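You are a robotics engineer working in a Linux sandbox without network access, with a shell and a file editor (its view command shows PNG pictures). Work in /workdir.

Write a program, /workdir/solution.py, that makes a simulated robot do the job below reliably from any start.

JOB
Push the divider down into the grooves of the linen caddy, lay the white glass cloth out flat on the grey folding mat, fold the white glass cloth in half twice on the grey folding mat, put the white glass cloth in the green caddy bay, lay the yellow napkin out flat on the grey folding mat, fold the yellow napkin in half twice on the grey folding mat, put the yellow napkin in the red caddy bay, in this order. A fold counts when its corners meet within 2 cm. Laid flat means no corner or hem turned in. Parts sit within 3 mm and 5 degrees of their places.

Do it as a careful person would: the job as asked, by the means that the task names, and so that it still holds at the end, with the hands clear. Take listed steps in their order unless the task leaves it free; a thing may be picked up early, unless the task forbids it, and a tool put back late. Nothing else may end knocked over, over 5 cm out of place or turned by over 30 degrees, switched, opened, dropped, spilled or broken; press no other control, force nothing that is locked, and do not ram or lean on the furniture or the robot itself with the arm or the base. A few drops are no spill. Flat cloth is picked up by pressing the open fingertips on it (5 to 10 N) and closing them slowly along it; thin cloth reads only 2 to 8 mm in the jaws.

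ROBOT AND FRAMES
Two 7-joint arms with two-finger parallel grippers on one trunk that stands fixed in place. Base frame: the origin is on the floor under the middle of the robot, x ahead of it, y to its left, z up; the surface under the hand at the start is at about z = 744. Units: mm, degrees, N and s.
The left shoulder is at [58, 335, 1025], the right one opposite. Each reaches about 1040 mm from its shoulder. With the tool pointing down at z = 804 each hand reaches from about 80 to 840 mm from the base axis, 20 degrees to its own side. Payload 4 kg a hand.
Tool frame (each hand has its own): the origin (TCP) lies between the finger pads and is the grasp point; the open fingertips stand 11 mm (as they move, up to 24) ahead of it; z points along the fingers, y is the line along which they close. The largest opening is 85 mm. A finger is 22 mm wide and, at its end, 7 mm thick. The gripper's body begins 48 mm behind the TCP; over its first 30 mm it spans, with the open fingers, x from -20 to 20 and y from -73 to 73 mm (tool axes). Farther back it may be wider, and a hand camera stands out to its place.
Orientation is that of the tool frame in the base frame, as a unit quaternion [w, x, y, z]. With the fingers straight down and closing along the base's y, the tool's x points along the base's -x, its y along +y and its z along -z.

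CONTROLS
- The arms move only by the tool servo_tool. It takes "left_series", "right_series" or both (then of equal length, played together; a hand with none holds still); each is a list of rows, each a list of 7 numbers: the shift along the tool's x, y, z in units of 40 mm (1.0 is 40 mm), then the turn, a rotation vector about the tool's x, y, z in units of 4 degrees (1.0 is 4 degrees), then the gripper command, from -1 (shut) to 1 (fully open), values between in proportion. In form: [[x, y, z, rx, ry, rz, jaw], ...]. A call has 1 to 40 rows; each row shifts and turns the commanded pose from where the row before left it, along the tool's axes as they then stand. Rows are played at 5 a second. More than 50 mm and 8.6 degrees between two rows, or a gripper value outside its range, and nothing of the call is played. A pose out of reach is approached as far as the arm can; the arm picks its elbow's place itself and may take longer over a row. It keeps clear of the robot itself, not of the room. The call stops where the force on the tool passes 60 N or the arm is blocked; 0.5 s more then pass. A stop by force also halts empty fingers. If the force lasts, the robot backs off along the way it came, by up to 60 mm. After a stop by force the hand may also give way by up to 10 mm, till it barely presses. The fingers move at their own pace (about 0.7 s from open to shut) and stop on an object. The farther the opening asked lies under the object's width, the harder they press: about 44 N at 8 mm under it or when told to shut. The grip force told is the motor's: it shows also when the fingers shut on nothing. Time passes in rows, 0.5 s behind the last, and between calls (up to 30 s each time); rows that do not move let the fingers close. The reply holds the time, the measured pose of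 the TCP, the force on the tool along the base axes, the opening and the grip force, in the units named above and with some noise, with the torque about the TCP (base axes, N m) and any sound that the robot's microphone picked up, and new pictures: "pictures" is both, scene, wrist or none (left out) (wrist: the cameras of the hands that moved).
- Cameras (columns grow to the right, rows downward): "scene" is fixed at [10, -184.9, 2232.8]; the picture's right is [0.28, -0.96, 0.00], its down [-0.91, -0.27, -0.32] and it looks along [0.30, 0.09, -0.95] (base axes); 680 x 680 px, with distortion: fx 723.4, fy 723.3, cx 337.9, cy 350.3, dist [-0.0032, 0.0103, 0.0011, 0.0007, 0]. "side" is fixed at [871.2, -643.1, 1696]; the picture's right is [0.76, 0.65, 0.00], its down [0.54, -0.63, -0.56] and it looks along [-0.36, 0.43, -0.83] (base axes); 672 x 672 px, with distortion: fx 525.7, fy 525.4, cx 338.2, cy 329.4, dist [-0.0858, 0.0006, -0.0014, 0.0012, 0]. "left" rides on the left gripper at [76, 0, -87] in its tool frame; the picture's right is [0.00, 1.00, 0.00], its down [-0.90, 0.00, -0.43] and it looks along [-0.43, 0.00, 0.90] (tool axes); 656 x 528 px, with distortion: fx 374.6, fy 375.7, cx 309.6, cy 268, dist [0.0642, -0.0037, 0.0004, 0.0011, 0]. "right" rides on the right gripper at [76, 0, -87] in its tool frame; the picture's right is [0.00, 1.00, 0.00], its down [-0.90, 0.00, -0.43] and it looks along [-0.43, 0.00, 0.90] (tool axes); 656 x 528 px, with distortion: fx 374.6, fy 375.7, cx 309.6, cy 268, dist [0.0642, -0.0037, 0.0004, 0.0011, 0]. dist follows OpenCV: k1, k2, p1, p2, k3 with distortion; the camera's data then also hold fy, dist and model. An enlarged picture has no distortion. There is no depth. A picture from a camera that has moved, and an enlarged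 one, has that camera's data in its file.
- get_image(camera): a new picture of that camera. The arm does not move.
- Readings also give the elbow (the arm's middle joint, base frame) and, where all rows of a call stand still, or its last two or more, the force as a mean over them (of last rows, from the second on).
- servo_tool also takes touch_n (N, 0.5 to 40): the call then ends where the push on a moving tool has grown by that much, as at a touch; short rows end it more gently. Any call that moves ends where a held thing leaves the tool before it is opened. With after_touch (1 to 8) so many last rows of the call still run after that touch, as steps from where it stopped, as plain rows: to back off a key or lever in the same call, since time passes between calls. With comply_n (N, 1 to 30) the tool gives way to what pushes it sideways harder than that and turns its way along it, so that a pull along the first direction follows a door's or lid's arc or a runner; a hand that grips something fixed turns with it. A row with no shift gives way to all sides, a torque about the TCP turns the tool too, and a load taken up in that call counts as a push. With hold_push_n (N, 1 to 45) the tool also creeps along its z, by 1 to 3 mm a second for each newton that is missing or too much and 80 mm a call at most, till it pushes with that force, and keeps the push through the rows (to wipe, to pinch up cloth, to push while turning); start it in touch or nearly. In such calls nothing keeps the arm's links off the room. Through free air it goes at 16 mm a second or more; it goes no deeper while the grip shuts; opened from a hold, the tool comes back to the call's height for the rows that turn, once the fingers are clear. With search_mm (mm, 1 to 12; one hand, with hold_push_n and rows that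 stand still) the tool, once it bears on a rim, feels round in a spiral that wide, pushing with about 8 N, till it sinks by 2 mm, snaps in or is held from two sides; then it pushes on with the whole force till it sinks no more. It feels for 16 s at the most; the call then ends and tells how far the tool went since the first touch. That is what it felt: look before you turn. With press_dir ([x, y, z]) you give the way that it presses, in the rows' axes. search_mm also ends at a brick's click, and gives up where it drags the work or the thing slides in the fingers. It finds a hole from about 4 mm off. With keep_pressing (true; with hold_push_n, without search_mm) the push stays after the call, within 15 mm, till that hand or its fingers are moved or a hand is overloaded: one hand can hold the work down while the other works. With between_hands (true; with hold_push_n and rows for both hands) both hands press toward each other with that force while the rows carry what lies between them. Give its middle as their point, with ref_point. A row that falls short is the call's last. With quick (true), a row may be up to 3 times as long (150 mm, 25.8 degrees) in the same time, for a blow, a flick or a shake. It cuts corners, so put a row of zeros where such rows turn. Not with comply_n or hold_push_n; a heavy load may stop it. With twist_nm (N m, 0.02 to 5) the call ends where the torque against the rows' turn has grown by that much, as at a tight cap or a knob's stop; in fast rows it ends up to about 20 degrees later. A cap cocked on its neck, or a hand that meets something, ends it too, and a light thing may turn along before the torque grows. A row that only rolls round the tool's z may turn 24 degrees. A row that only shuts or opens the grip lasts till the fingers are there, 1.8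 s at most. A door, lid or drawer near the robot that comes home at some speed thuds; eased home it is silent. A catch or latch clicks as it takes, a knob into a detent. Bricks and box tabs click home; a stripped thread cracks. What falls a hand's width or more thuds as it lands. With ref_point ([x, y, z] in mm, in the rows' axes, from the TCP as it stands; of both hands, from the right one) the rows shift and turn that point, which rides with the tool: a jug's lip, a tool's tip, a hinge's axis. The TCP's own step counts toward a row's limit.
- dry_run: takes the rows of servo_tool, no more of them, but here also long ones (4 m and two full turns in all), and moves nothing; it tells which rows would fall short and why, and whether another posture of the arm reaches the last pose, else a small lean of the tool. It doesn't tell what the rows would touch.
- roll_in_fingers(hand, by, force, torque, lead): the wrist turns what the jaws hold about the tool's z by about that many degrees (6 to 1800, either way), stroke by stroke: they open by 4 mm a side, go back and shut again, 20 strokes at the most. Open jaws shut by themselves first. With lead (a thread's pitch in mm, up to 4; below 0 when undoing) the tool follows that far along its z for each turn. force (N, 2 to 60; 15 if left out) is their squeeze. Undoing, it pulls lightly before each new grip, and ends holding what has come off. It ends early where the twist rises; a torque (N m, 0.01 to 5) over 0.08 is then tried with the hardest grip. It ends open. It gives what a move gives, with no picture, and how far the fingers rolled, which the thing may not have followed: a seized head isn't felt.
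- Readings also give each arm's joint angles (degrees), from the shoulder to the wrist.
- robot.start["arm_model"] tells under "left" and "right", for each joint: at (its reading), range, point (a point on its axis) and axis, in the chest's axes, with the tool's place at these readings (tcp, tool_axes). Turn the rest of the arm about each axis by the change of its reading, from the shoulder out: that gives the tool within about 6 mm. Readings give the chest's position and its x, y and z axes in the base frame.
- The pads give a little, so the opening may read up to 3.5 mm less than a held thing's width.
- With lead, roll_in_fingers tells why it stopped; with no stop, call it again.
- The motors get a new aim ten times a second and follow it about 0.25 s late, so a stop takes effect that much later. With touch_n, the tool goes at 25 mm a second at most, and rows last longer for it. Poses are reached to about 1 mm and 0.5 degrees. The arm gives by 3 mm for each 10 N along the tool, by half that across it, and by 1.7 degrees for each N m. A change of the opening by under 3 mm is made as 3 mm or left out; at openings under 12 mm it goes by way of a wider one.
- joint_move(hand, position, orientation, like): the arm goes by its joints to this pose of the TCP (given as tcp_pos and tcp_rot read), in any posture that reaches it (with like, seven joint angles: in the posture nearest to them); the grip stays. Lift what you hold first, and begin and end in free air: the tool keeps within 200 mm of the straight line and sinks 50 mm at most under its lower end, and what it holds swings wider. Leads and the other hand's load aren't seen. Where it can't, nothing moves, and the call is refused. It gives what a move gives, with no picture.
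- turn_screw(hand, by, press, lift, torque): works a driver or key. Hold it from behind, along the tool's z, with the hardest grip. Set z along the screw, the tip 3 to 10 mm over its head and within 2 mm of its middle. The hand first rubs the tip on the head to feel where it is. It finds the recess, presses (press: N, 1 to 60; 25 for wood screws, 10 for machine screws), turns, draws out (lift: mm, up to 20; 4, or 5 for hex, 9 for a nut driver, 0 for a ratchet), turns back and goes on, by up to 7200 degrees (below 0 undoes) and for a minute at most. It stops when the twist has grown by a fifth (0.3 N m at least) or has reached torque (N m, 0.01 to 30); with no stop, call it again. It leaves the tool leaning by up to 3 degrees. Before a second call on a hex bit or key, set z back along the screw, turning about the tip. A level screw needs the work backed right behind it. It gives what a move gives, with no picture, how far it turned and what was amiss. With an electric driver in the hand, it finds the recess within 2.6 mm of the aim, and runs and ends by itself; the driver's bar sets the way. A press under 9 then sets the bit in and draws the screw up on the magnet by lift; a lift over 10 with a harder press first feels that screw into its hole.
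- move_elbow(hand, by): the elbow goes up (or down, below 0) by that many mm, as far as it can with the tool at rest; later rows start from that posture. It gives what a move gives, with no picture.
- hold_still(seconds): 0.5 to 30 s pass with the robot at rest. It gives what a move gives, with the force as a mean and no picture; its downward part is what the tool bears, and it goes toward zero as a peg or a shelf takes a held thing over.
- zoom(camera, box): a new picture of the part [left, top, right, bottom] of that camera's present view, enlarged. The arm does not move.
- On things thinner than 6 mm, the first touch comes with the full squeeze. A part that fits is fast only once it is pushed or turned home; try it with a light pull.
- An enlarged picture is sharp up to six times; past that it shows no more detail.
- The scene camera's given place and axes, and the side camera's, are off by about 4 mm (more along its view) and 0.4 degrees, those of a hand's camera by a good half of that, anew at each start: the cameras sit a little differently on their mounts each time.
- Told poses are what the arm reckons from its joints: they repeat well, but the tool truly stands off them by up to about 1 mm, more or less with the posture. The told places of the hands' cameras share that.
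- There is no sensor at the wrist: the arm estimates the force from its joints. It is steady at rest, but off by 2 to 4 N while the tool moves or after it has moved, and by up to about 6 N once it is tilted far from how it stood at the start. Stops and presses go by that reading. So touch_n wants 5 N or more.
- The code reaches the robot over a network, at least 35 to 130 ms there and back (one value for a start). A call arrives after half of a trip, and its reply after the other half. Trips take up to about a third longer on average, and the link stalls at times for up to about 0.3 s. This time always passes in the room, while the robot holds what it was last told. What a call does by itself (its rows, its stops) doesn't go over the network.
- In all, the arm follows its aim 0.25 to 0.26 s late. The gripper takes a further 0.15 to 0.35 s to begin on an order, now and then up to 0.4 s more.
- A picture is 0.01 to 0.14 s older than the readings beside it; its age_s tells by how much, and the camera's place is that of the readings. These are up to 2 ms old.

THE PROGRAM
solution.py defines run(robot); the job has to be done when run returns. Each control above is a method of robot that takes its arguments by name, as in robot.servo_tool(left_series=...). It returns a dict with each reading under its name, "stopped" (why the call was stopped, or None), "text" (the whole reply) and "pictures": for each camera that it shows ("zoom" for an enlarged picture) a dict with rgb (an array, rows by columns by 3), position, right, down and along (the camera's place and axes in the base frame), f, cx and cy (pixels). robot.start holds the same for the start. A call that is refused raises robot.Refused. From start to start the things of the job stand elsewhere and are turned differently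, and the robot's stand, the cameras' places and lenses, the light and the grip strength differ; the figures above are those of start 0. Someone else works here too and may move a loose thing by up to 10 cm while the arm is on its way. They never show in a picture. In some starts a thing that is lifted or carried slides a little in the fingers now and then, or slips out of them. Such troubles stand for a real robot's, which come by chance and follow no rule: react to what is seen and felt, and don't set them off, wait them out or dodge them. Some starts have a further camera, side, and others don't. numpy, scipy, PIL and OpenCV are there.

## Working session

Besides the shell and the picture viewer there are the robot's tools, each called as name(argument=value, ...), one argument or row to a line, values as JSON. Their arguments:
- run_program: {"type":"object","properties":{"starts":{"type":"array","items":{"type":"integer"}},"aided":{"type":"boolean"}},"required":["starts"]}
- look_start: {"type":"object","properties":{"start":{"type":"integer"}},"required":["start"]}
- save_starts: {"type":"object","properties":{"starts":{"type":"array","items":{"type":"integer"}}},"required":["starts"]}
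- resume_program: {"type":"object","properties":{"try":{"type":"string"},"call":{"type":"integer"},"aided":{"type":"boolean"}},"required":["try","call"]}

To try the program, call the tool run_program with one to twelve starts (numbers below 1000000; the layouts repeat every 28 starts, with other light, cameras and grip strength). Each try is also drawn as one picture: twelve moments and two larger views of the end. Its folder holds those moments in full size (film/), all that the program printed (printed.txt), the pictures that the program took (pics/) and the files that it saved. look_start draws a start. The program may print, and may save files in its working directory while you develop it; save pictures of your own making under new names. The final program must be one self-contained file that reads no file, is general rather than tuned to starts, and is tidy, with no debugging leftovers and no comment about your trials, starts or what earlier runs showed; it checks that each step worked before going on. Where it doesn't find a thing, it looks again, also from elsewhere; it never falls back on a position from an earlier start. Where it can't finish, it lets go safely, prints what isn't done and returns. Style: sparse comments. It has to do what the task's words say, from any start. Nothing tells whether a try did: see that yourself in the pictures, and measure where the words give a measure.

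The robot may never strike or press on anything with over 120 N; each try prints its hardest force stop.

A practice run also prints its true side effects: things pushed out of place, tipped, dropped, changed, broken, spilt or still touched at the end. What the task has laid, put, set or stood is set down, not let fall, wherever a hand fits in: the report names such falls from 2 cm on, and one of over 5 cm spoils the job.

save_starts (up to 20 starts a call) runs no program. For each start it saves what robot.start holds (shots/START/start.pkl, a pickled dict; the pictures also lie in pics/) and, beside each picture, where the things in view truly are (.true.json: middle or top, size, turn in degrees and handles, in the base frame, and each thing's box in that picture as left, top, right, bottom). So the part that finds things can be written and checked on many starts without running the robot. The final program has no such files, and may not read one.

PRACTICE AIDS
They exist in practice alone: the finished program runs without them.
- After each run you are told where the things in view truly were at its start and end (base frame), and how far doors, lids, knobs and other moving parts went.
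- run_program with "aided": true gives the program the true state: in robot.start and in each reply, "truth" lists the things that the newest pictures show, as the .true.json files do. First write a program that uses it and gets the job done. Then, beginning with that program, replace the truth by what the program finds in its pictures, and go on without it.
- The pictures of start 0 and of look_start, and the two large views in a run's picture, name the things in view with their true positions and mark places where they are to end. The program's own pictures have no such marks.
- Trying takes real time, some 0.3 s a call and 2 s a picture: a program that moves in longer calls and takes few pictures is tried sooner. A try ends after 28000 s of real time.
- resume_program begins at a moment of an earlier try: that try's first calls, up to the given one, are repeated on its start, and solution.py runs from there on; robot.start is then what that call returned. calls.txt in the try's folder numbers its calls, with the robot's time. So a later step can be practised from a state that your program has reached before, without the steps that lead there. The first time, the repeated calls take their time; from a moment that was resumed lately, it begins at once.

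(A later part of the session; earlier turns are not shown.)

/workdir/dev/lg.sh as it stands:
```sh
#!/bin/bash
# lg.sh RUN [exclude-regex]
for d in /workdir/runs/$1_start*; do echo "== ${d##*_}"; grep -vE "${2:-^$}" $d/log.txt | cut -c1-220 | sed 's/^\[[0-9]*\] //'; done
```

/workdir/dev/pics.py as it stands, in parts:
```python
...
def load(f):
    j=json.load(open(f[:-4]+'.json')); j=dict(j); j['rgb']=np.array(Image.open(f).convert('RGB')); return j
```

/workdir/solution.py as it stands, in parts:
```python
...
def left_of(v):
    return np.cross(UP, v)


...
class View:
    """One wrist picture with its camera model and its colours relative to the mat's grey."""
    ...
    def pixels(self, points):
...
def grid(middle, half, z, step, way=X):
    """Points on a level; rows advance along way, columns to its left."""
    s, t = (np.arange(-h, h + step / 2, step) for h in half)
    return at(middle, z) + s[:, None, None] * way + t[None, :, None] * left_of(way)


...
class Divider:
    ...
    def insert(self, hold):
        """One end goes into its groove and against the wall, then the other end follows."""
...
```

```bash
cd /workdir; dev/lg.sh 045 '  err' | cut -c1-190
```

```text
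== start12
mat [535, -45, 744] [535.0, -45.0, 744.0] edge -202.0 31.3
white see [[-228, 549, -12], [-171, 194, 1], [107, 230, -1], [47, 587, -3]] 747.0 1.0 err ([[27, -5], [7, -7], [-3, -4], [-4, -7]], np.False_) t 38
white see [[-228, 549, -12], [-171, 194, 1], [107, 230, -1], [47, 587, -3]] 747.0 1.0 err ([[26, -6], [-5, -9], [-3, -4], [-3, -6]], np.True_) t 40
drag right by [-2, 48, 0] at [26, 64, 0] spot [-164, 216, -1]
white see [[-228, 549, -12], [-176, 239, -3], [89, 229, -2], [47, 587, -3]] 771.0 0.96 err ([[25, -5], [-2, -5], [-1, -4], [-2, -7]], np.True_) t 51
  pinch [(3.2, 28.8, 742), (2.4, 29.2, 745)]
  SHORT {'right': [-1, -4, -10]} [[358, 457, 803], [376, 232, 796]] [[-32, 28, -12, 128, 13, 25, 6], [55, 60, -14, 55, 13, 66, -63]] []
  hang [(3.2, 28.5), (2.4, 28.9)] [[-25, 142, 265], [-13, -131, 286], [24, -153, 67], [21, 202, 106]]
white see [[-167, 149, 1], [-142, -165, 1], [128, -166, 1], [81, 171, 1]] 763.0 0.96 err ([[-7, -1], [-10, 0], [0, -1], [18, 6]], np.True_) t 86
flat? [314, 280, 345, 275] 0.937 [108, 101, 97, 122]
  pinch [(2.8, 7.9, 746), (7.2, 17.4, 746)]
  SHORT {'left': [-3, -13, 0], 'right': [-1, 13, 0]} [[690, 64, 1053], [692, -174, 1053]] [[18, 45, -20, 41, 21, 81, -31], [10, 39, -11, 52, 10, 75, -18]] []
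  hang [(2.4, 28.5), (3.6, 28.7)] [[-13, 120, 266], [-8, -120, 274], [27, -174, 79], [30, 163, 108]]
  SHORT {'left': [4, -12, 6], 'right': [5, 8, 2]} [[409, 65, 802], [410, -179, 798]] [[21, 38, -22, 108, 22, 36, -57], [14, 33, -12, 119, 13, 28, -34]] []
  !! 113.5 stopped in row 3 (left hand): the arm was blocked; the commanded pose is now the measured one []
white see [[-152, 151, 1], [-135, -145, 1], [127, -195, 1], [108, 144, 1]] 764.0 0.95 err ([[0, 2], [-8, -12], [0, -1], [18, 5]], np.True_) t 124
flat? [311, 273, 345, 278] 0.93 [93, 113, 97, 131]
  pinch [(8.4, 18.9, 746), (6.8, 15.7, 746)]
  SHORT {'left': [-4, -11, 0], 'right': [-1, 13, 1]} [[690, 67, 1053], [693, -174, 1054]] [[18, 46, -20, 40, 21, 82, -30], [10, 39, -12, 52, 11, 75, -19]] []
  hang [(6.0, 12.8), (2.8, 28.6)] [[-13, 126, 259], [0, -118, 285], [5, -196, 85], [6, 124, 58]]
  SHORT {'left': [3, -10, 4], 'right': [5, 4, 3]} [[408, 67, 800], [409, -182, 799]] [[21, 38, -22, 108, 22, 36, -57], [13, 32, -13, 119, 13, 29, -36]] []
white see [[-148, 111, 1], [-131, -159, 3], [80, -205, 16], [127, 125, 1]] 775.0 0.87 err ([[-1, 3], [-25, -27], [3, -9], [2, -1]], np.True_) t 161
flat? [301, 241, 342, 278] 0.863 [115, 94, 77, 110]
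  pinch [(8.0, 28.9, 746), (4.0, 10.5, 745)]
  SHORT {'left': [-6, -19, 1], 'right': [-3, 19, 1]} [[688, 59, 1054], [690, -168, 1054]] [[19, 45, -19, 42, 20, 80, -30], [11, 38, -11, 53, 10, 75, -18]] []
  hang [(3.6, 28.8), (3.2, 29.0)] [[-23, 114, 283], [3, -111, 298], [50, -147, 71], [8, 139, 59]]
  SHORT {'left': [5, 7, 2], 'right': [4, -7, 0]} [[410, 85, 798], [408, -194, 796]] [[22, 38, -19, 110, 21, 36, -57], [13, 33, -11, 119, 13, 29, -36]] []
white see [[-177, 104, 2], [-125, -157, 13], [124, -213, 2], [95, 140, 1]] 773.0 0.93 err ([[1, 3], [-24, -20], [0, -1], [2, 1]], np.True_) t 199
flat? [285, 275, 356, 276] 0.9 [105, 97, 96, 112]
TROUBLE the white cloth won't lie flat
== start14
mat [586, -145, 744] [585.0, -145.0, 744.0] edge -206.0 30.6
white see [[-207, 558, -3], [-204, 197, -3], [76, 191, 2], [73, 552, -2]] 746.0 1.0 err ([[1, -4], [-2, 19], [-3, -5], [-5, -6]], np.False_) t 38
white see [[-207, 558, -3], [-204, 197, -3], [76, 191, 2], [73, 552, -2]] 746.0 1.0 err ([[1, -5], [-2, -2], [-3, -6], [-5, -5]], np.True_) t 40
  pinch [(3.1, 4.6, 742), (2.7, 4.7, 741)]
  hang [(2.3, 32.9), (2.7, 4.7)] [[-13, 141, 267], [8, -146, 284], [18, -184, 78], [20, 171, 76]]
white see [[-147, 159, 1], [-127, -182, 2], [125, -198, 1], [125, 163, 1]] 762.0 1.0 err ([[1, 2], [-4, 1], [1, -2], [3, 1]], np.True_) t 78
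flat? [342, 258, 364, 275] 0.985 [111, 117, 101, 99]
  pinch [(4.4, 10.7, 746), (8.8, 31.9, 746)]
  hang [(3.1, 7.2), (8.8, 31.3)] [[-12, 132, 275], [-15, -138, 275], [15, -169, 82], [3, 183, 108]]
white see [[-154, 161, 1], [-147, -147, 1], [110, -194, 1], [106, 166, 1]] 764.0 0.96 err ([[0, 3], [-20, -9], [1, -2], [4, -1]], np.True_) t 113
flat? [320, 281, 361, 264] 0.949 [109, 113, 97, 104]
  pinch [(3.6, 4.2, 746), (2.7, 32.7, 746)]
  SHORT {'left': [-1, -7, 0], 'right': [-1, 8, 1]} [[740, -28, 1052], [740, -276, 1053]] [[28, 54, -12, 26, 19, 78, -34], [-6, 39, -29, 59, 29, 65, -19]] []
  hang [(2.3, 32.4), (2.7, 33.0)] [[-15, 125, 277], [0, -131, 285], [57, -179, 68], [9, 162, 76]]
  SHORT {'left': [1, -9, 4]} [[457, -31, 800], [458, -284, 797]] [[32, 47, -18, 87, 17, 48, -55], [-13, 37, -27, 114, 28, 35, -32]] []
  SHORT {'left': [1, -4, 5]} [[456, -27, 777], [455, -282, 773]] [[32, 49, -17, 87, 18, 46, -56], [-10, 40, -24, 115, 30, 31, -34]] []
white see [[-168, 132, 1], [-125, -174, 1], [129, -203, 1], [106, 155, 1]] 760.0 0.97 err ([[1, 3], [15, -23], [2, -1], [3, 1]], np.True_) t 150
flat? [336, 242, 361, 276] 0.957 [88, 135, 97, 97]
  pinch [(3.1, 7.0, 746), (3.1, 14.9, 747)]
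  hang [(3.1, 6.4), (2.7, 15.2)] [[-17, 131, 276], [-9, -145, 279], [14, -198, 102], [14, 149, 79]]
white see [[-147, 156, 6], [-155, -176, 2], [93, -201, 1], [121, 134, 1]] 765.0 0.92 err ([[1, 4], [-18, 14], [6, -8], [3, 1]], np.True_) t 186
flat? [323, 276, 344, 271] 0.919 [77, 133, 106, 104]
TROUBLE the white cloth won't lie flat
== start16
mat [486, 5, 744] [485.0, 5.0, 744.0] edge -204.0 31.9
white see [[-165, 609, -3], [-185, 249, -3], [94, 224, -1], [114, 585, -3]] 743.0 1.0 err ([[5, -1], [2, 5], [0, 3], [0, -1]], np.True_) t 42
  pinch [(3.0, 5.3, 742), (3.0, 3.6, 742)]
  hang [(2.7, 4.7), (2.7, 3.7)] [[-16, 139, 266], [-12, -140, 265], [24, -182, 63], [21, 175, 72]]
white see [[-150, 165, 1], [-147, -185, 1], [125, -199, 1], [123, 162, 1]] 752.0 1.0 err ([[1, 1], [0, 0], [3, -2], [3, -1]], np.True_) t 82
flat? [351, 275, 363, 275] 0.986 [94, 106, 95, 102]
  pinch [(2.7, 4.7, 745), (2.7, 6.2, 745)]
  hang [(2.7, 4.0), (2.7, 6.3)]
white see gapL [6, 11] gapR [4, 12] len 358 359 [[-38, -194, 1], [-119, 156, 1]] 761.0 0.53 t 116 
white see gapL [5, 9] gapR [4, 14] len 354 359 [[-38, -194, 1], [-119, 156, 1]] 762.0 0.53 t 128 
white spots gapL [5, 9] gapR [4, 14] len 354 359 [[-38, -194, 1], [-119, 156, 1]] 762.0 0.53 t 128 [[118, 3], [-15, 4]]
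  pinch [(3.0, 7.8, 746), (2.7, 4.3, 746)]
  hang [(2.7, 6.6), (2.7, 3.8)]
white see a [5, -5, 0, 0] b [17, -13, -5, 1] SPREAD 31 at [-69, -14, 2] 770.0 0.27 t 170
  pinch [(2.7, 5.9, 746)]
white gripped a [-1, -3, 2, 2] b [19, -13, -6, 0] SPREAD 33 at [-70, -16, 2] 771.0 0.26 t 191
white gate a [6, -7, 0, 2] b [20, -11, -7, -2] SPREAD 34 at [-52, -72, 2] 820.0 0.24 t 195
  down [(85.1, 0.0), (2.3, 5.0)]
white see a [-11, -1, 6, 6] b [22, -12, -7, -3] SPREAD 36 at [-108, -274, 6] 781.0 0.27 t 203
  SHORT {'right': [7, -21, 77]} [[429, 404, 980], [350, -320, 900]] [[-22, 14, -13, 104, 4, 63, 8], [35, -1, 32, 145, 6, 15, -9]] ['right hand out of reach, approached as far as the arm can:
yellow see [[83, 548, -3], [5, 255, -3], [296, 171, -3], [375, 463, -2]] 746.0 1.0 err ([[2, 0], [4, 4], [-48, 17], [-123, 29]], np.False_) t 209
yellow see [[83, 548, -3], [5, 255, -3], [296, 171, -3], [375, 463, -2]] 746.0 1.0 err ([[3, -1], [6, 3], [0, 4], [-16, 4]], np.False_) t 211
yellow see [[83, 548, -3], [5, 255, -3], [296, 171, -3], [375, 463, -2]] 746.0 1.0 err ([[3, -2], [6, 4], [1, 5], [1, -1]], np.True_) t 212
drag right by [-134, 6, 0] at [54, 109, 0] spot [32, 283, -1]
yellow see [[-62, 552, -3], [-114, 255, -3], [184, 198, 2], [235, 493, -2]] 748.0 1.0 err ([[4, -2], [6, 4], [0, 3], [0, 0]], np.True_) t 226
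  pinch [(2.3, 4.0, 741), (3.0, 3.9, 741)]
  SHORT {'right': [-1, -1, -8]} [[442, 508, 804], [406, 304, 799]] [[-29, 34, -7, 112, 11, 32, 24], [67, 71, 27, 30, -26, 79, -64]] []
  hang [(2.3, 3.0), (1.9, 30.7)] [[-15, 106, 288], [-16, -106, 288], [13, -152, 60], [13, 147, 68]]
yellow see [[-162, 134, 1], [-160, -159, 1], [136, -166, 1], [134, 137, 1]] 751.0 1.0 err ([[3, -2], [3, 1], [2, 2], [1, -3]], np.True_) t 267
flat? [290, 295, 299, 294] 0.954 [93, 92, 97, 96]
  pinch [(2.7, 3.6, 745), (2.3, 3.4, 745)]
  hang [(1.9, 31.0), (1.9, 30.5)]
yellow see gapL [9, 4] gapR [0, 6] len 301 302 [[-43, -167, 1], [-114, 127, 1]] 758.0 0.53 t 303 
yellow see gapL [7, 2] gapR [-2, 10] len 294 302 [[-43, -167, 1], [-114, 127, 1]] 759.0 0.54 t 314 
yellow spots gapL [7, 2] gapR [-2, 10] len 294 302 [[-43, -167, 1], [-114, 127, 1]] 759.0 0.54 t 314 [[130, 5], [-10, 6]]
  pinch [(2.7, 5.3, 746), (1.5, 30.9, 745)]
  hang [(2.3, 4.1), (1.5, 31.2)]
yellow see a [6, -5, 1, -1] b [-6, 0, 11, -5] SPREAD 18 at [-64, -13, 2] 769.0 0.27 t 357
TROUBLE the caddy can't be found
== start19
mat [536, -46, 744] [535.0, -45.0, 744.0] edge -206.0 31.2
white see [[-177, 573, -3], [-210, 214, -4], [68, 179, 2], [101, 539, -2]] 747.0 1.0 err ([[12, -1], [4, 3], [-1, 2], [-4, 0]], np.False_) t 38
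white see [[-177, 573, -3], [-210, 214, -4], [68, 179, 2], [101, 539, -2]] 747.0 1.0 err ([[1, 0], [4, 2], [-1, 2], [-4, -1]], np.True_) t 40
  pinch [(3.6, 4.8, 742), (2.7, 6.9, 742)]
  hang [(2.4, 31.9), (2.7, 6.8)] [[-13, 136, 266], [-11, -141, 269], [28, -184, 71], [18, 170, 73]]
white see [[-145, 165, 1], [-143, -186, 1], [121, -202, 1], [130, 159, 1]] 758.0 1.0 err ([[0, 0], [-2, -1], [3, -2], [3, -1]], np.True_) t 79
flat? [352, 269, 362, 278] 0.988 [101, 104, 97, 101]
  pinch [(4.4, 3.8, 746), (4.1, 3.5, 746)]
  hang [(2.4, 32.1), (2.4, 31.6)]
white see gapL [4, 11] gapR [7, 14] len 356 359 [[-43, -187, 1], [-131, 161, 1]] 762.0 0.53 t 114 
white see gapL [4, 10] gapR [5, 16] len 353 359 [[-43, -187, 1], [-131, 161, 1]] 761.0 0.53 t 125 
white spots gapL [4, 10] gapR [5, 16] len 353 359 [[-43, -187, 1], [-131, 161, 1]] 761.0 0.53 t 125 [[116, 4], [-15, 4]]
  pinch [(2.7, 12.1, 746), (2.0, 31.7, 746)]
  hang [(2.4, 12.1), (2.0, 32.3)]
  SHORT {'left': [185, -490, -143]} [[615, -136, 837], [434, -184, 840]] [[39, 80, -3, 2, 0, 98, -53], [72, 62, 90, 115, -64, 76, -126]] ['left hand out of reach, approached as far as the ar
  SHORT {'right': [-1, -18, -17]} [[615, -136, 837], [442, -92, 958]] [[38, 80, -3, 1, -1, 99, -53], [82, 34, 73, 102, -34, 62, -27]] ['right hand out of reach, approached as far as the arm 
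white see a [10, -15, 2, 3] b [-4, 18, -3, -10] SPREAD 34 at [-95, 28, 2] 785.0 0.28 t 162
  SHORT {'left': [184, -489, -121]} [[614, -135, 859], [442, -92, 958]] [[38, 77, -3, 5, 0, 98, -53], [82, 34, 73, 102, -34, 62, -27]] ['left hand out of reach, approached as far as the arm 
  SHORT {'right': [-15, -6, -50]} [[614, -135, 859], [445, -92, 966]] [[38, 76, -3, 6, 0, 97, -53], [82, 33, 73, 101, -33, 63, -25]] ['right hand out of reach, approached as far as the arm c
white see a [10, -15, 2, 3] b [-4, 18, -3, -10] SPREAD 34 at [-95, 28, 2] 785.0 0.28 t 164
white see a [10, -15, 2, 3] b [-4, 18, -3, -10] SPREAD 34 at [-95, 28, 2] 785.0 0.28 t 171
  pinch [(2.0, 31.8, 746)]
white gripped a [2, -13, 5, 5] b [2, 16, -5, -12] SPREAD 33 at [-96, 25, 3] 785.0 0.26 t 187
white gate a [3, -3, 1, -1] b [1, 19, -8, -13] SPREAD 33 at [-77, -80, 3] 818.0 0.23 t 192
  down [(85.2, 0.1), (2.0, 31.6)]
white see a [-5, -10, 7, 7] b [11, 14, -9, -15] SPREAD 34 at [-111, -286, 6] 784.0 0.27 t 200
  SHORT {'right': [1, -3, 51]} [[429, 354, 981], [392, -365, 874]] [[4, 12, 9, 105, -2, 63, 6], [3, 10, 14, 145, -76, 7, 85]] ['right hand out of reach, approached as far as the arm can: row
yellow see [[77, 597, -3], [25, 299, -3], [323, 241, -3], [375, 539, -2]] 742.0 1.0 err ([[-1, 1], [2, 5], [-72, 16], [-125, 19]], np.False_) t 208
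yellow see [[77, 597, -3], [25, 299, -3], [323, 241, -3], [375, 539, -2]] 742.0 1.0 err ([[1, 5], [2, 9], [-2, 7], [-9, 5]], np.False_) t 209
yellow see [[77, 597, -3], [25, 299, -3], [323, 241, -3], [375, 539, -2]] 742.0 1.0 err ([[1, 2], [2, 6], [-2, 5], [0, 1]], np.True_) t 211
drag right by [-164, -12, 0] at [45, 113, 0] spot [46, 331, -1]
  SHORT {'left': [-4, -1, -5]} [[464, 388, 795], [430, -447, 980]] [[-4, 35, 5, 113, -5, 32, 23], [8, 16, 34, 103, -10, 64, 29]] []
yellow see [[-94, 584, -3], [-123, 284, -3], [180, 251, -3], [206, 550, -2]] 742.0 1.0 err ([[1, 2], [1, 7], [-4, 5], [-2, 3]], np.True_) t 225
  pinch [(2.0, 31.6, 741), (2.0, 31.6, 741)]
  SHORT {'right': [-1, -1, -7]} [[460, 493, 803], [439, 286, 800]] [[-14, 35, 10, 111, -7, 33, 34], [62, 71, 19, 29, -18, 78, -58]] []
  hang [(2.0, 31.6), (2.0, 32.0)] [[-13, 109, 289], [-12, -110, 290], [16, -152, 61], [19, 145, 68]]
yellow see [[-159, 133, 1], [-155, -152, 1], [145, -157, 1], [136, 144, 1]] 753.0 0.99 err ([[3, -2], [3, 0], [0, 1], [0, -2]], np.True_) t 261
flat? [283, 297, 299, 293] 0.947 [91, 95, 97, 94]
  pinch [(2.0, 31.6, 745), (2.0, 31.7, 745)]
  hang [(2.0, 32.0), (2.0, 31.8)]
yellow see gapL [6, 4] gapR [5, 9] len 298 302 [[-56, -161, 1], [-131, 132, 1]] 758.0 0.53 t 292 
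yellow see gapL [5, 1] gapR [2, 11] len 293 302 [[-56, -161, 1], [-131, 132, 1]] 758.0 0.53 t 304 
yellow spots gapL [5, 1] gapR [2, 11] len 293 302 [[-56, -161, 1], [-131, 132, 1]] 758.0 0.53 t 304 [[129, 5], [-9, 6]]
  pinch [(4.4, 4.7, 746), (2.0, 9.6, 746)]
  SHORT {'right': [0, 1, -6]} [[528, 124, 931], [392, 93, 929]] [[27, 35, 8, 79, -8, 70, -32], [88, 59, 84, 79, -58, 91, -176]] []
  hang [(1.5, 31.5), (2.0, 9.0)]
yellow see a [4, -6, 0, 2] b [7, -1, -7, 1] SPREAD 16 at [-104, 32, 2] 769.0 0.27 t 344
TROUBLE the caddy can't be found
== start3
mat [585, -97, 744] [585.0, -95.0, 744.0] edge -204.0 31.3
white see [[-203, 568, -3], [-177, 208, 3], [103, 220, 2], [77, 580, -3]] 748.0 1.0 err ([[-1, -15], [-6, 5], [-3, 0], [-4, -3]], np.False_) t 38
white see [[-203, 568, -3], [-177, 208, 3], [103, 220, 2], [77, 580, -3]] 748.0 1.0 err ([[0, -1], [-3, -3], [-2, 0], [-3, -2]], np.True_) t 40
drag right by [-2, 30, 0] at [21, 62, 0] spot [-168, 234, -1]
white see [[-203, 568, -3], [-186, 237, -3], [91, 219, 0], [77, 580, -3]] 760.0 1.0 err ([[0, -1], [-2, 0], [-2, -2], [-4, -1]], np.True_) t 51
  pinch [(3.3, 5.0, 742), (2.6, 5.3, 742)]
  hang [(2.6, 4.3), (2.6, 5.6)] [[-6, 141, 266], [-6, -140, 269], [24, -180, 67], [30, 177, 75]]
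white see [[-145, 163, 1], [-139, -182, 1], [137, -191, 1], [129, 170, 1]] 753.0 1.0 err ([[-1, -1], [-1, -4], [2, -3], [2, -2]], np.True_) t 91
flat? [348, 279, 362, 277] 0.993 [102, 103, 102, 100]
  pinch [(3.6, 4.7, 746), (3.3, 3.6, 746)]
  hang [(2.3, 35.4), (2.3, 35.4)]
white see gapL [7, 11] gapR [8, 13] len 357 359 [[-64, -170, 1], [-145, 180, 1]] 762.0 0.53 t 127 
white see gapL [6, 8] gapR [7, 15] len 353 360 [[-64, -170, 1], [-145, 181, 1]] 762.0 0.53 t 138 
white spots gapL [6, 8] gapR [7, 15] len 353 360 [[-64, -170, 1], [-145, 181, 1]] 762.0 0.53 t 138 [[116, 5], [-17, 5]]
  pinch [(8.2, 21.0, 746), (2.0, 36.0, 746)]
  hang [(7.9, 20.1), (2.0, 35.9)]
  SHORT {'left': [205, -444, -141]} [[635, -141, 839], [451, -184, 840]] [[38, 80, -9, 2, 6, 95, -51], [72, 65, 92, 113, -66, 77, -127]] ['left hand out of reach, approached as far as the ar
  SHORT {'right': [-3, -18, -16]} [[635, -141, 839], [462, -95, 959]] [[38, 80, -9, 1, 6, 95, -51], [80, 37, 75, 100, -37, 64, -23]] ['right hand out of reach, approached as far as the arm c
white see a [2, -6, 0, 4] b [19, -6, -13, -1] SPREAD 32 at [-130, 77, 2] 769.0 0.29 t 174
  SHORT {'left': [203, -443, -121]} [[633, -140, 859], [462, -95, 958]] [[38, 78, -8, 2, 5, 96, -52], [80, 37, 75, 100, -37, 64, -23]] ['left hand out of reach, approached as far as the arm 
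  SHORT {'right': [-13, -5, -50]} [[633, -140, 860], [465, -94, 965]] [[38, 78, -8, 2, 5, 96, -52], [80, 36, 74, 99, -36, 64, -21]] ['right hand out of reach, approached as far as the arm ca
white see a [2, -6, 0, 4] b [19, -6, -13, -1] SPREAD 32 at [-130, 77, 2] 769.0 0.29 t 177
white see a [2, -6, 0, 4] b [19, -6, -13, -1] SPREAD 32 at [-130, 77, 2] 769.0 0.29 t 183
  pinch [(4.0, 35.4, 746)]
white gripped a [-3, -3, 2, 4] b [21, -6, -14, -1] SPREAD 35 at [-130, 74, 2] 770.0 0.28 t 199
white gate a [-3, -2, 2, 3] b [22, -7, -13, -2] SPREAD 35 at [74, -136, 2] 818.0 0.23 t 205
  down [(85.1, 0.1), (4.0, 36.1)]
white see a [-1, -3, 0, 3] b [21, -8, -12, -1] SPREAD 34 at [89, -297, 4] 771.0 0.29 t 213
yellow see [[3, 469, -3], [101, 183, 2], [390, 275, -3], [292, 561, -2]] 746.0 1.0 err ([[0, -1], [-1, 1], [-138, -50], [-41, -20]], np.False_) t 220
yellow see [[3, 469, -3], [101, 183, 2], [390, 275, -3], [292, 561, -2]] 746.0 1.0 err ([[0, -1], [0, 0], [-19, -6], [-1, 0]], np.False_) t 222
yellow see [[3, 469, -3], [101, 183, 2], [390, 275, -3], [292, 561, -2]] 746.0 1.0 err ([[-1, -1], [-2, 2], [-4, 1], [-3, 0]], np.True_) t 223
drag right by [-134, 48, 0] at [-25, 151, 0] spot [103, 216, -1]
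yellow see [[-121, 521, -3], [-46, 229, -3], [249, 297, -3], [175, 589, -2]] 743.0 1.0 err ([[-2, -2], [-1, 1], [-3, 0], [-1, -1]], np.True_) t 237
  pinch [(2.3, 5.6, 741), (2.3, 5.6, 741)]
  SHORT {'right': [-1, -1, -7]} [[494, 382, 804], [548, 178, 800]] [[-4, 36, 4, 107, -4, 37, -4], [54, 71, 34, 31, -32, 82, -22]] []
  hang [(2.3, 5.8), (2.3, 5.6)] [[-3, 107, 289], [-6, -110, 292], [8, -148, 66], [24, 148, 74]]
yellow see [[-148, 140, 3], [-153, -155, 1], [143, -165, 1], [140, 137, 1]] 758.0 0.99 err ([[0, -13], [2, -1], [-1, 0], [0, -4]], np.True_) t 276
flat? [283, 294, 298, 289] 0.935 [79, 97, 97, 96]
  pinch [(2.0, 36.2, 745), (2.0, 36.1, 746)]
  hang [(2.0, 35.6), (2.0, 35.8)]
yellow see gapL [10, 5] gapR [2, 7] len 300 302 [[-81, -143, 1], [-147, 152, 1]] 758.0 0.53 t 308 
yellow see gapL [8, 2] gapR [-1, 10] len 294 302 [[-81, -143, 2], [-147, 152, 1]] 759.0 0.53 t 320 
yellow spots gapL [8, 2] gapR [-1, 10] len 294 302 [[-81, -143, 2], [-147, 152, 1]] 759.0 0.53 t 320 [[128, 7], [-12, 8]]
  pinch [(1.3, 35.6, 746), (2.0, 5.9, 745)]
  SHORT {'left': [-1, 3, -6]} [[550, 121, 930], [415, 89, 930]] [[23, 38, 3, 74, -4, 72, -33], [84, 60, 85, 76, -60, 93, -176]] []
  hang [(1.3, 35.7), (2.0, 5.5)]
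  SHORT {'left': [203, -413, -120]} [[633, -110, 860], [444, -154, 838]] [[36, 78, 4, 2, -7, 100, -50], [73, 59, 85, 111, -62, 73, -133]] ['left hand out of reach, approached as far as the a
  SHORT {'right': [-2, -12, -15]} [[633, -110, 859], [460, -73, 961]] [[36, 78, 4, 1, -7, 100, -50], [77, 33, 64, 97, -30, 62, -29]] ['right hand out of reach, approached as far as the arm c
yellow see a [3, -4, 3, -2] b [27, -32, -13, 18] SPREAD 60 at [-140, 80, 2] 773.0 0.29 t 360
  SHORT {'right': [0, -6, 1]} [[633, -91, 820], [551, -144, 801]] [[34, 81, 3, 1, -8, 100, -50], [23, 45, 16, 92, -33, 49, 32]] []
  SHORT {'right': [0, -5, 23]} [[633, -88, 815], [550, -143, 798]] [[34, 82, 3, 1, -8, 100, -50], [23, 46, 16, 91, -33, 50, 32]] ['right hand out of reach, approached as far as the arm can: 
  pinch [(0.0, 28.9, 779)]
yellow gripped a [3, -4, 3, -2] b [27, -32, -13, 18] SPREAD 60 at [-140, 80, 2] 773.0 0.29 t 375
  SHORT {'right': [2, 157, -28]} [[635, -87, 817], [551, -145, 803]] [[33, 82, 3, 1, -9, 100, -50], [24, 46, 17, 88, -31, 53, 31]] ['right hand out of reach, approached as far as the arm can
yellow gate a [3, -4, 3, -2] b [27, -32, -13, 18] SPREAD 60 at [-140, 80, 2] 773.0 0.29 t 376
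  SHORT {'right': [20, 7, 15]} [[633, -110, 860], [526, -495, 801]] [[36, 78, 4, 1, -8, 100, -50], [2, 46, 32, 93, -24, 51, 29]] []
  down [(26.4, 0.1), (0.0, 29.4)]
yellow see a [-10, 11, 8, -9] b [26, -30, -10, 15] SPREAD 60 at [-140, 80, 2] 773.0 0.29 t 391
yellow see a [-10, 11, 8, -9] b [26, -30, -10, 15] SPREAD 60 at [-140, 80, 2] 773.0 0.29 t 394
== start8
mat [435, -194, 744] [435.0, -195.0, 744.0] edge -202.0 29.9
white see [[-238, 526, -38], [-143, 184, 1], [126, 263, -2], [13, 606, -3]] 747.0 1.0 err ([[37, 11], [-1, 3], [-3, 2], [0, -2]], np.True_) t 37
drag left by [70, 0, 0] at [72, 4, 0] spot [-183, 513, -1]
drag right by [-2, 42, 0] at [26, 69, 0] spot [-135, 219, -1]
white see [[-180, 567, -3], [-156, 251, -3], [113, 229, -1], [90, 588, -3]] 770.0 0.96 err ([[1, -2], [1, 2], [-1, 4], [-1, -2]], np.True_) t 55
drag left by [52, 0, 0] at [76, -8, 0] spot [-163, 538, -1]
white see [[-128, 584, -3], [-157, 251, -3], [113, 229, -1], [103, 584, -3]] 770.0 0.92 err ([[2, -1], [1, 4], [-2, 3], [0, -4]], np.True_) t 66
  pinch [(3.2, 2.9, 742), (3.2, 5.4, 741)]
  hang [(3.2, 2.4), (2.7, 5.2)] [[-12, 134, 264], [-10, -141, 267], [27, -184, 68], [23, 168, 69]]
white see [[-150, 166, 1], [-146, -182, 2], [123, -199, 1], [127, 162, 1]] 756.0 1.0 err ([[0, 2], [-2, 0], [2, -1], [2, 1]], np.True_) t 105
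flat? [350, 273, 363, 279] 0.986 [97, 108, 98, 102]
  pinch [(3.5, 4.1, 746), (3.2, 4.4, 746)]
  hang [(3.2, 2.8), (2.7, 4.7)]
white see gapL [7, 9] gapR [3, 13] len 355 359 [[-52, -182, 1], [-135, 167, 1]] 761.0 0.53 t 139 
white see gapL [9, 7] gapR [3, 14] len 352 359 [[-52, -182, 1], [-134, 167, 1]] 762.0 0.53 t 150 
white spots gapL [9, 7] gapR [3, 14] len 352 359 [[-52, -182, 1], [-134, 167, 1]] 762.0 0.53 t 150 [[117, 2], [-16, 3]]
  pinch [(8.4, 20.6, 747), (4.3, 2.5, 746)]
  hang [(2.4, 9.7), (2.4, 21.1)]
white see a [4, -11, 3, 4] b [4, 0, -3, -1] SPREAD 16 at [-123, 101, 2] 775.0 0.27 t 195
  SHORT {'right': [0, 0, 22]} [[431, 205, 981], [288, -122, 845]] [[-10, 19, -38, 100, 13, 65, -32], [113, 30, 67, 145, -46, 10, -8]] ['right hand out of reach, approached as far as the arm 
  pinch [(7.6, 9.6, 747)]
white gripped a [-2, -9, 5, 6] b [8, -1, -5, -2] SPREAD 15 at [-124, 98, 3] 777.0 0.27 t 223
white gate a [-5, -7, 5, 7] b [14, -1, -8, -5] SPREAD 24 at [-106, -84, 3] 817.0 0.24 t 228
  down [(85.3, 0.2), (1.9, 20.6)]
white see a [-10, -7, 8, 8] b [15, -3, -8, -4] SPREAD 29 at [-113, -288, 6] 776.0 0.28 t 237
  SHORT {'right': [0, -1, 32]} [[431, 205, 981], [289, -513, 855]] [[-10, 19, -38, 100, 13, 65, -32], [-107, 25, -58, 145, 5, 6, 51]] ['right hand out of reach, approached as far as the arm 
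yellow see [[65, 501, -3], [62, 199, 2], [365, 189, -3], [369, 491, -2]] 746.0 1.0 err ([[2, -1], [1, 3], [-112, 2], [-112, -3]], np.False_) t 243
yellow see [[65, 501, -3], [62, 199, 2], [365, 189, -3], [369, 491, -2]] 746.0 1.0 err ([[4, -1], [2, 4], [-2, 4], [-2, 0]], np.False_) t 244
yellow see [[65, 501, -3], [62, 199, 2], [365, 189, -3], [369, 491, -2]] 746.0 1.0 err ([[3, -1], [2, 4], [-4, 3], [-1, -1]], np.True_) t 246
drag right by [-2, 30, 0] at [26, 62, 0] spot [78, 232, -1]
yellow see [[72, 514, -3], [50, 227, -3], [351, 189, -3], [374, 491, -2]] 751.0 1.0 err ([[2, -2], [4, 4], [-2, 4], [-1, -1]], np.True_) t 257
  pinch [(2.7, 2.5, 741), (1.9, 21.1, 742)]
  SHORT {'right': [-1, 0, -7]} [[528, 273, 803], [515, 80, 800]] [[-12, 44, -30, 99, 29, 45, -28], [32, 57, -23, 66, 22, 61, -60]] []
  hang [(1.9, 20.9), (1.9, 21.0)] [[-14, 111, 291], [-11, -108, 289], [14, -146, 60], [33, 152, 73]]
yellow see [[-158, 134, 1], [-158, -153, 1], [140, -160, 1], [136, 142, 2]] 755.0 0.99 err ([[2, -1], [3, 2], [0, 3], [0, 0]], np.True_) t 297
flat? [285, 295, 300, 292] 0.943 [92, 97, 97, 92]
  pinch [(2.4, 2.7, 745), (2.4, 8.0, 745)]
  hang [(2.4, 3.3), (1.9, 7.5)]
yellow see gapL [7, 3] gapR [-1, 7] len 299 303 [[-64, -156, 1], [-141, 137, 1]] 758.0 0.53 t 332 
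yellow see gapL [6, 1] gapR [-1, 8] len 296 303 [[-64, -156, 1], [-141, 137, 1]] 759.0 0.53 t 343 
yellow spots gapL [6, 1] gapR [-1, 8] len 296 303 [[-64, -156, 1], [-141, 137, 1]] 759.0 0.53 t 343 [[129, 3], [-11, 4]]
  !! 353.4 stopped in row 3 (right hand): the held thing left the tool; the commanded pose is now the measured one []
  pinch [(7.3, 17.2, 748), (1.9, 21.0, 745)]
  hang [(2.4, 7.7), (1.9, 20.9)]
yellow see a [3, -5, 2, 0] b [-1, 3, 5, -7] SPREAD 12 at [-113, 68, 2] 766.0 0.27 t 381
yellow see a [3, -5, 2, 0] b [-1, 3, 5, -7] SPREAD 12 at [-113, 68, 2] 766.0 0.27 t 382
  SHORT {'right': [1, 0, 33]} [[430, 206, 980], [300, -154, 856]] [[-15, 21, -45, 101, 16, 65, -36], [-73, -28, -107, 145, -62, 12, 17]] ["right hand out of reach, approached as far as the a
  SHORT {'right': [-172, 501, -87]} [[430, 206, 980], [310, -179, 876]] [[-15, 21, -45, 101, 16, 65, -36], [-69, -33, -87, 145, -66, 27, 38]] ['right hand out of reach, approached as far as 
  SHORT {'right': [-164, 485, -83]} [[430, 206, 980], [317, -195, 880]] [[-15, 21, -45, 101, 16, 65, -36], [-74, -29, -87, 145, -63, 26, 44]] ['right hand out of reach, approached as far as 
  SHORT {'right': [-5, 17, -8]} [[430, 206, 980], [438, -632, 1145]] [[-15, 21, -45, 101, 16, 65, -36], [-61, 41, -36, 38, 2, 117, 116]] ['right hand out of reach, approached as far as the a
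  pinch [(10.5, 19.6, 746)]
yellow gripped a [-5, 1, 7, -3] b [0, 2, 4, -7] SPREAD 14 at [-112, 63, 2] 766.0 0.27 t 405
yellow gate a [-8, 4, 9, -4] b [1, 2, 5, -7] SPREAD 18 at [52, -165, 2] 820.0 0.22 t 410
  down [(85.3, 0.0), (8.9, 16.1)]
yellow see a [-10, 3, 10, -4] b [3, 1, 3, -7] SPREAD 20 at [78, -312, 6] 769.0 0.27 t 418
```

```bash
cd /workdir
python3 dev/np.py 4 400 200 045:16:2,3,4,5 045:19:3,4,5,8 045:3:4,5,6,9
```

```text
(no output)
```

View /workdir/pics/m.png

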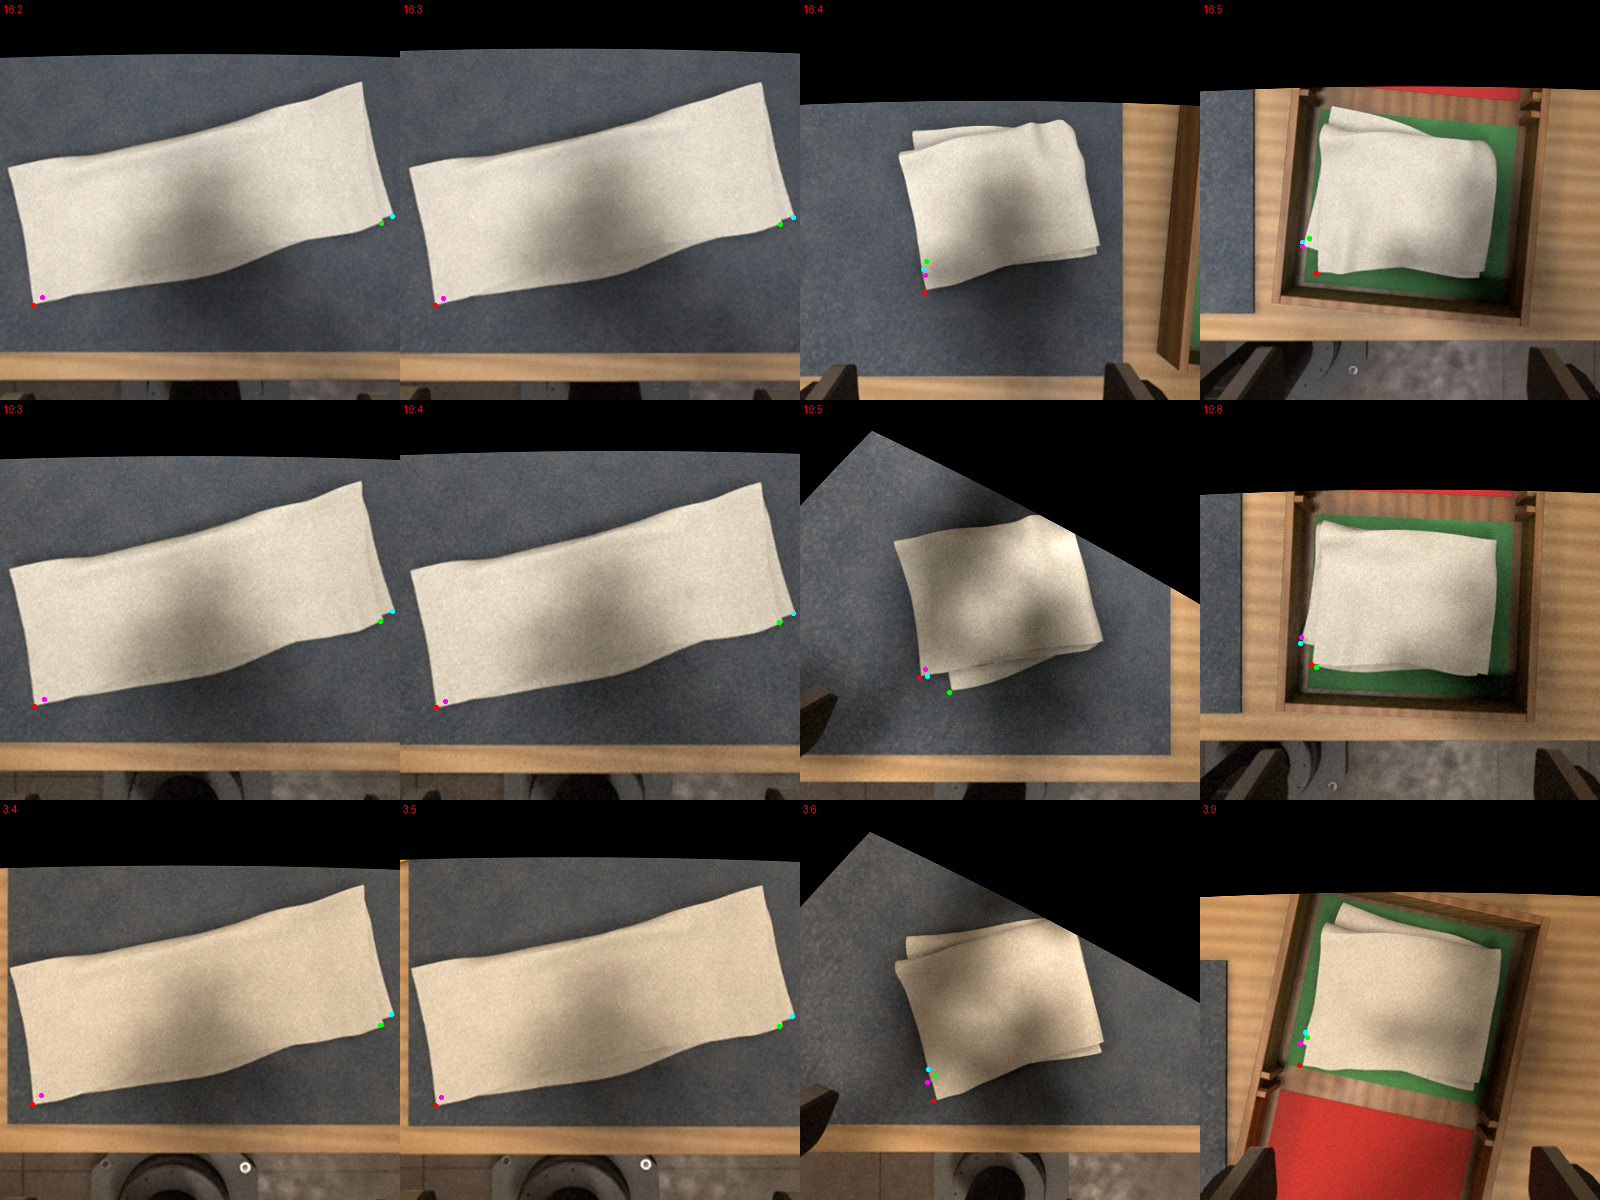

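```bash
cd /workdir; cat > dev/cp.py <<'E'
# cp.py COLS SIZE half files... rectified close-ups (zoom if present) in packet frame: a up, b left
import sys,glob,pickle; sys.path.insert(0,'/workdir')
from solution import *
from PIL import Image, ImageDraw
cols,size,half=int(sys.argv[1]),int(sys.argv[2]),float(sys.argv[3]); tiles=[]
for f in sys.argv[4:]:
    n=pickle.load(open(f,'rb')); pic=n.get('zoom') or n['picture']
    v=View(pic,n['mount'],n['grey']); C=n['C']; way=n['way']; c=C.mean(0)+way*half*.3+left_of(way)*half*.3
    st=2*half/size; G=grid(c,(half,half),c[2]+1,st,-way)[::-1,::-1]
    px=v.pixels(G).astype(np.float32); im=cv2.remap(np.asarray(pic['rgb']),px[...,0],px[...,1],cv2.INTER_CUBIC).astype(float)
    im=np.clip(im*245/max(1,np.percentile(im,99.5)),0,255).astype(np.uint8)
    I_=Image.fromarray(im[:size,:size]); d=ImageDraw.Draw(I_)
    for k,p in enumerate(C):
        x,y=(half-(p-c)@left_of(-way))/st,(half-(p-c)@-way)/st; d.ellipse([x-2,y-2,x+2,y+2],fill=['red','lime','cyan','magenta'][k])
    d.text((3,3),f[5:],fill='red'); tiles.append(I_)
M=Image.new('RGB',(cols*size,-(-len(tiles)//cols)*size))
for k,t in enumerate(tiles): M.paste(t,(k%cols*size,k//cols*size))
M.save('/workdir/pics/m.png')
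E
python3 dev/cp.py 4 400 50 runs/045_start*/close*.pkl; python3 -c "
import pickle;n=pickle.load(open('/workdir/runs/045_start16/close_white_fold.pkl','rb'));print(n['zoom']['rgb'].shape,n['zoom']['f'],n['zoom'].keys())"
```

```text
(527, 656, 3) 768.4 dict_keys(['position', 'right', 'down', 'along', 'f', 'cx', 'cy', 'age_s', 'rgb'])
```

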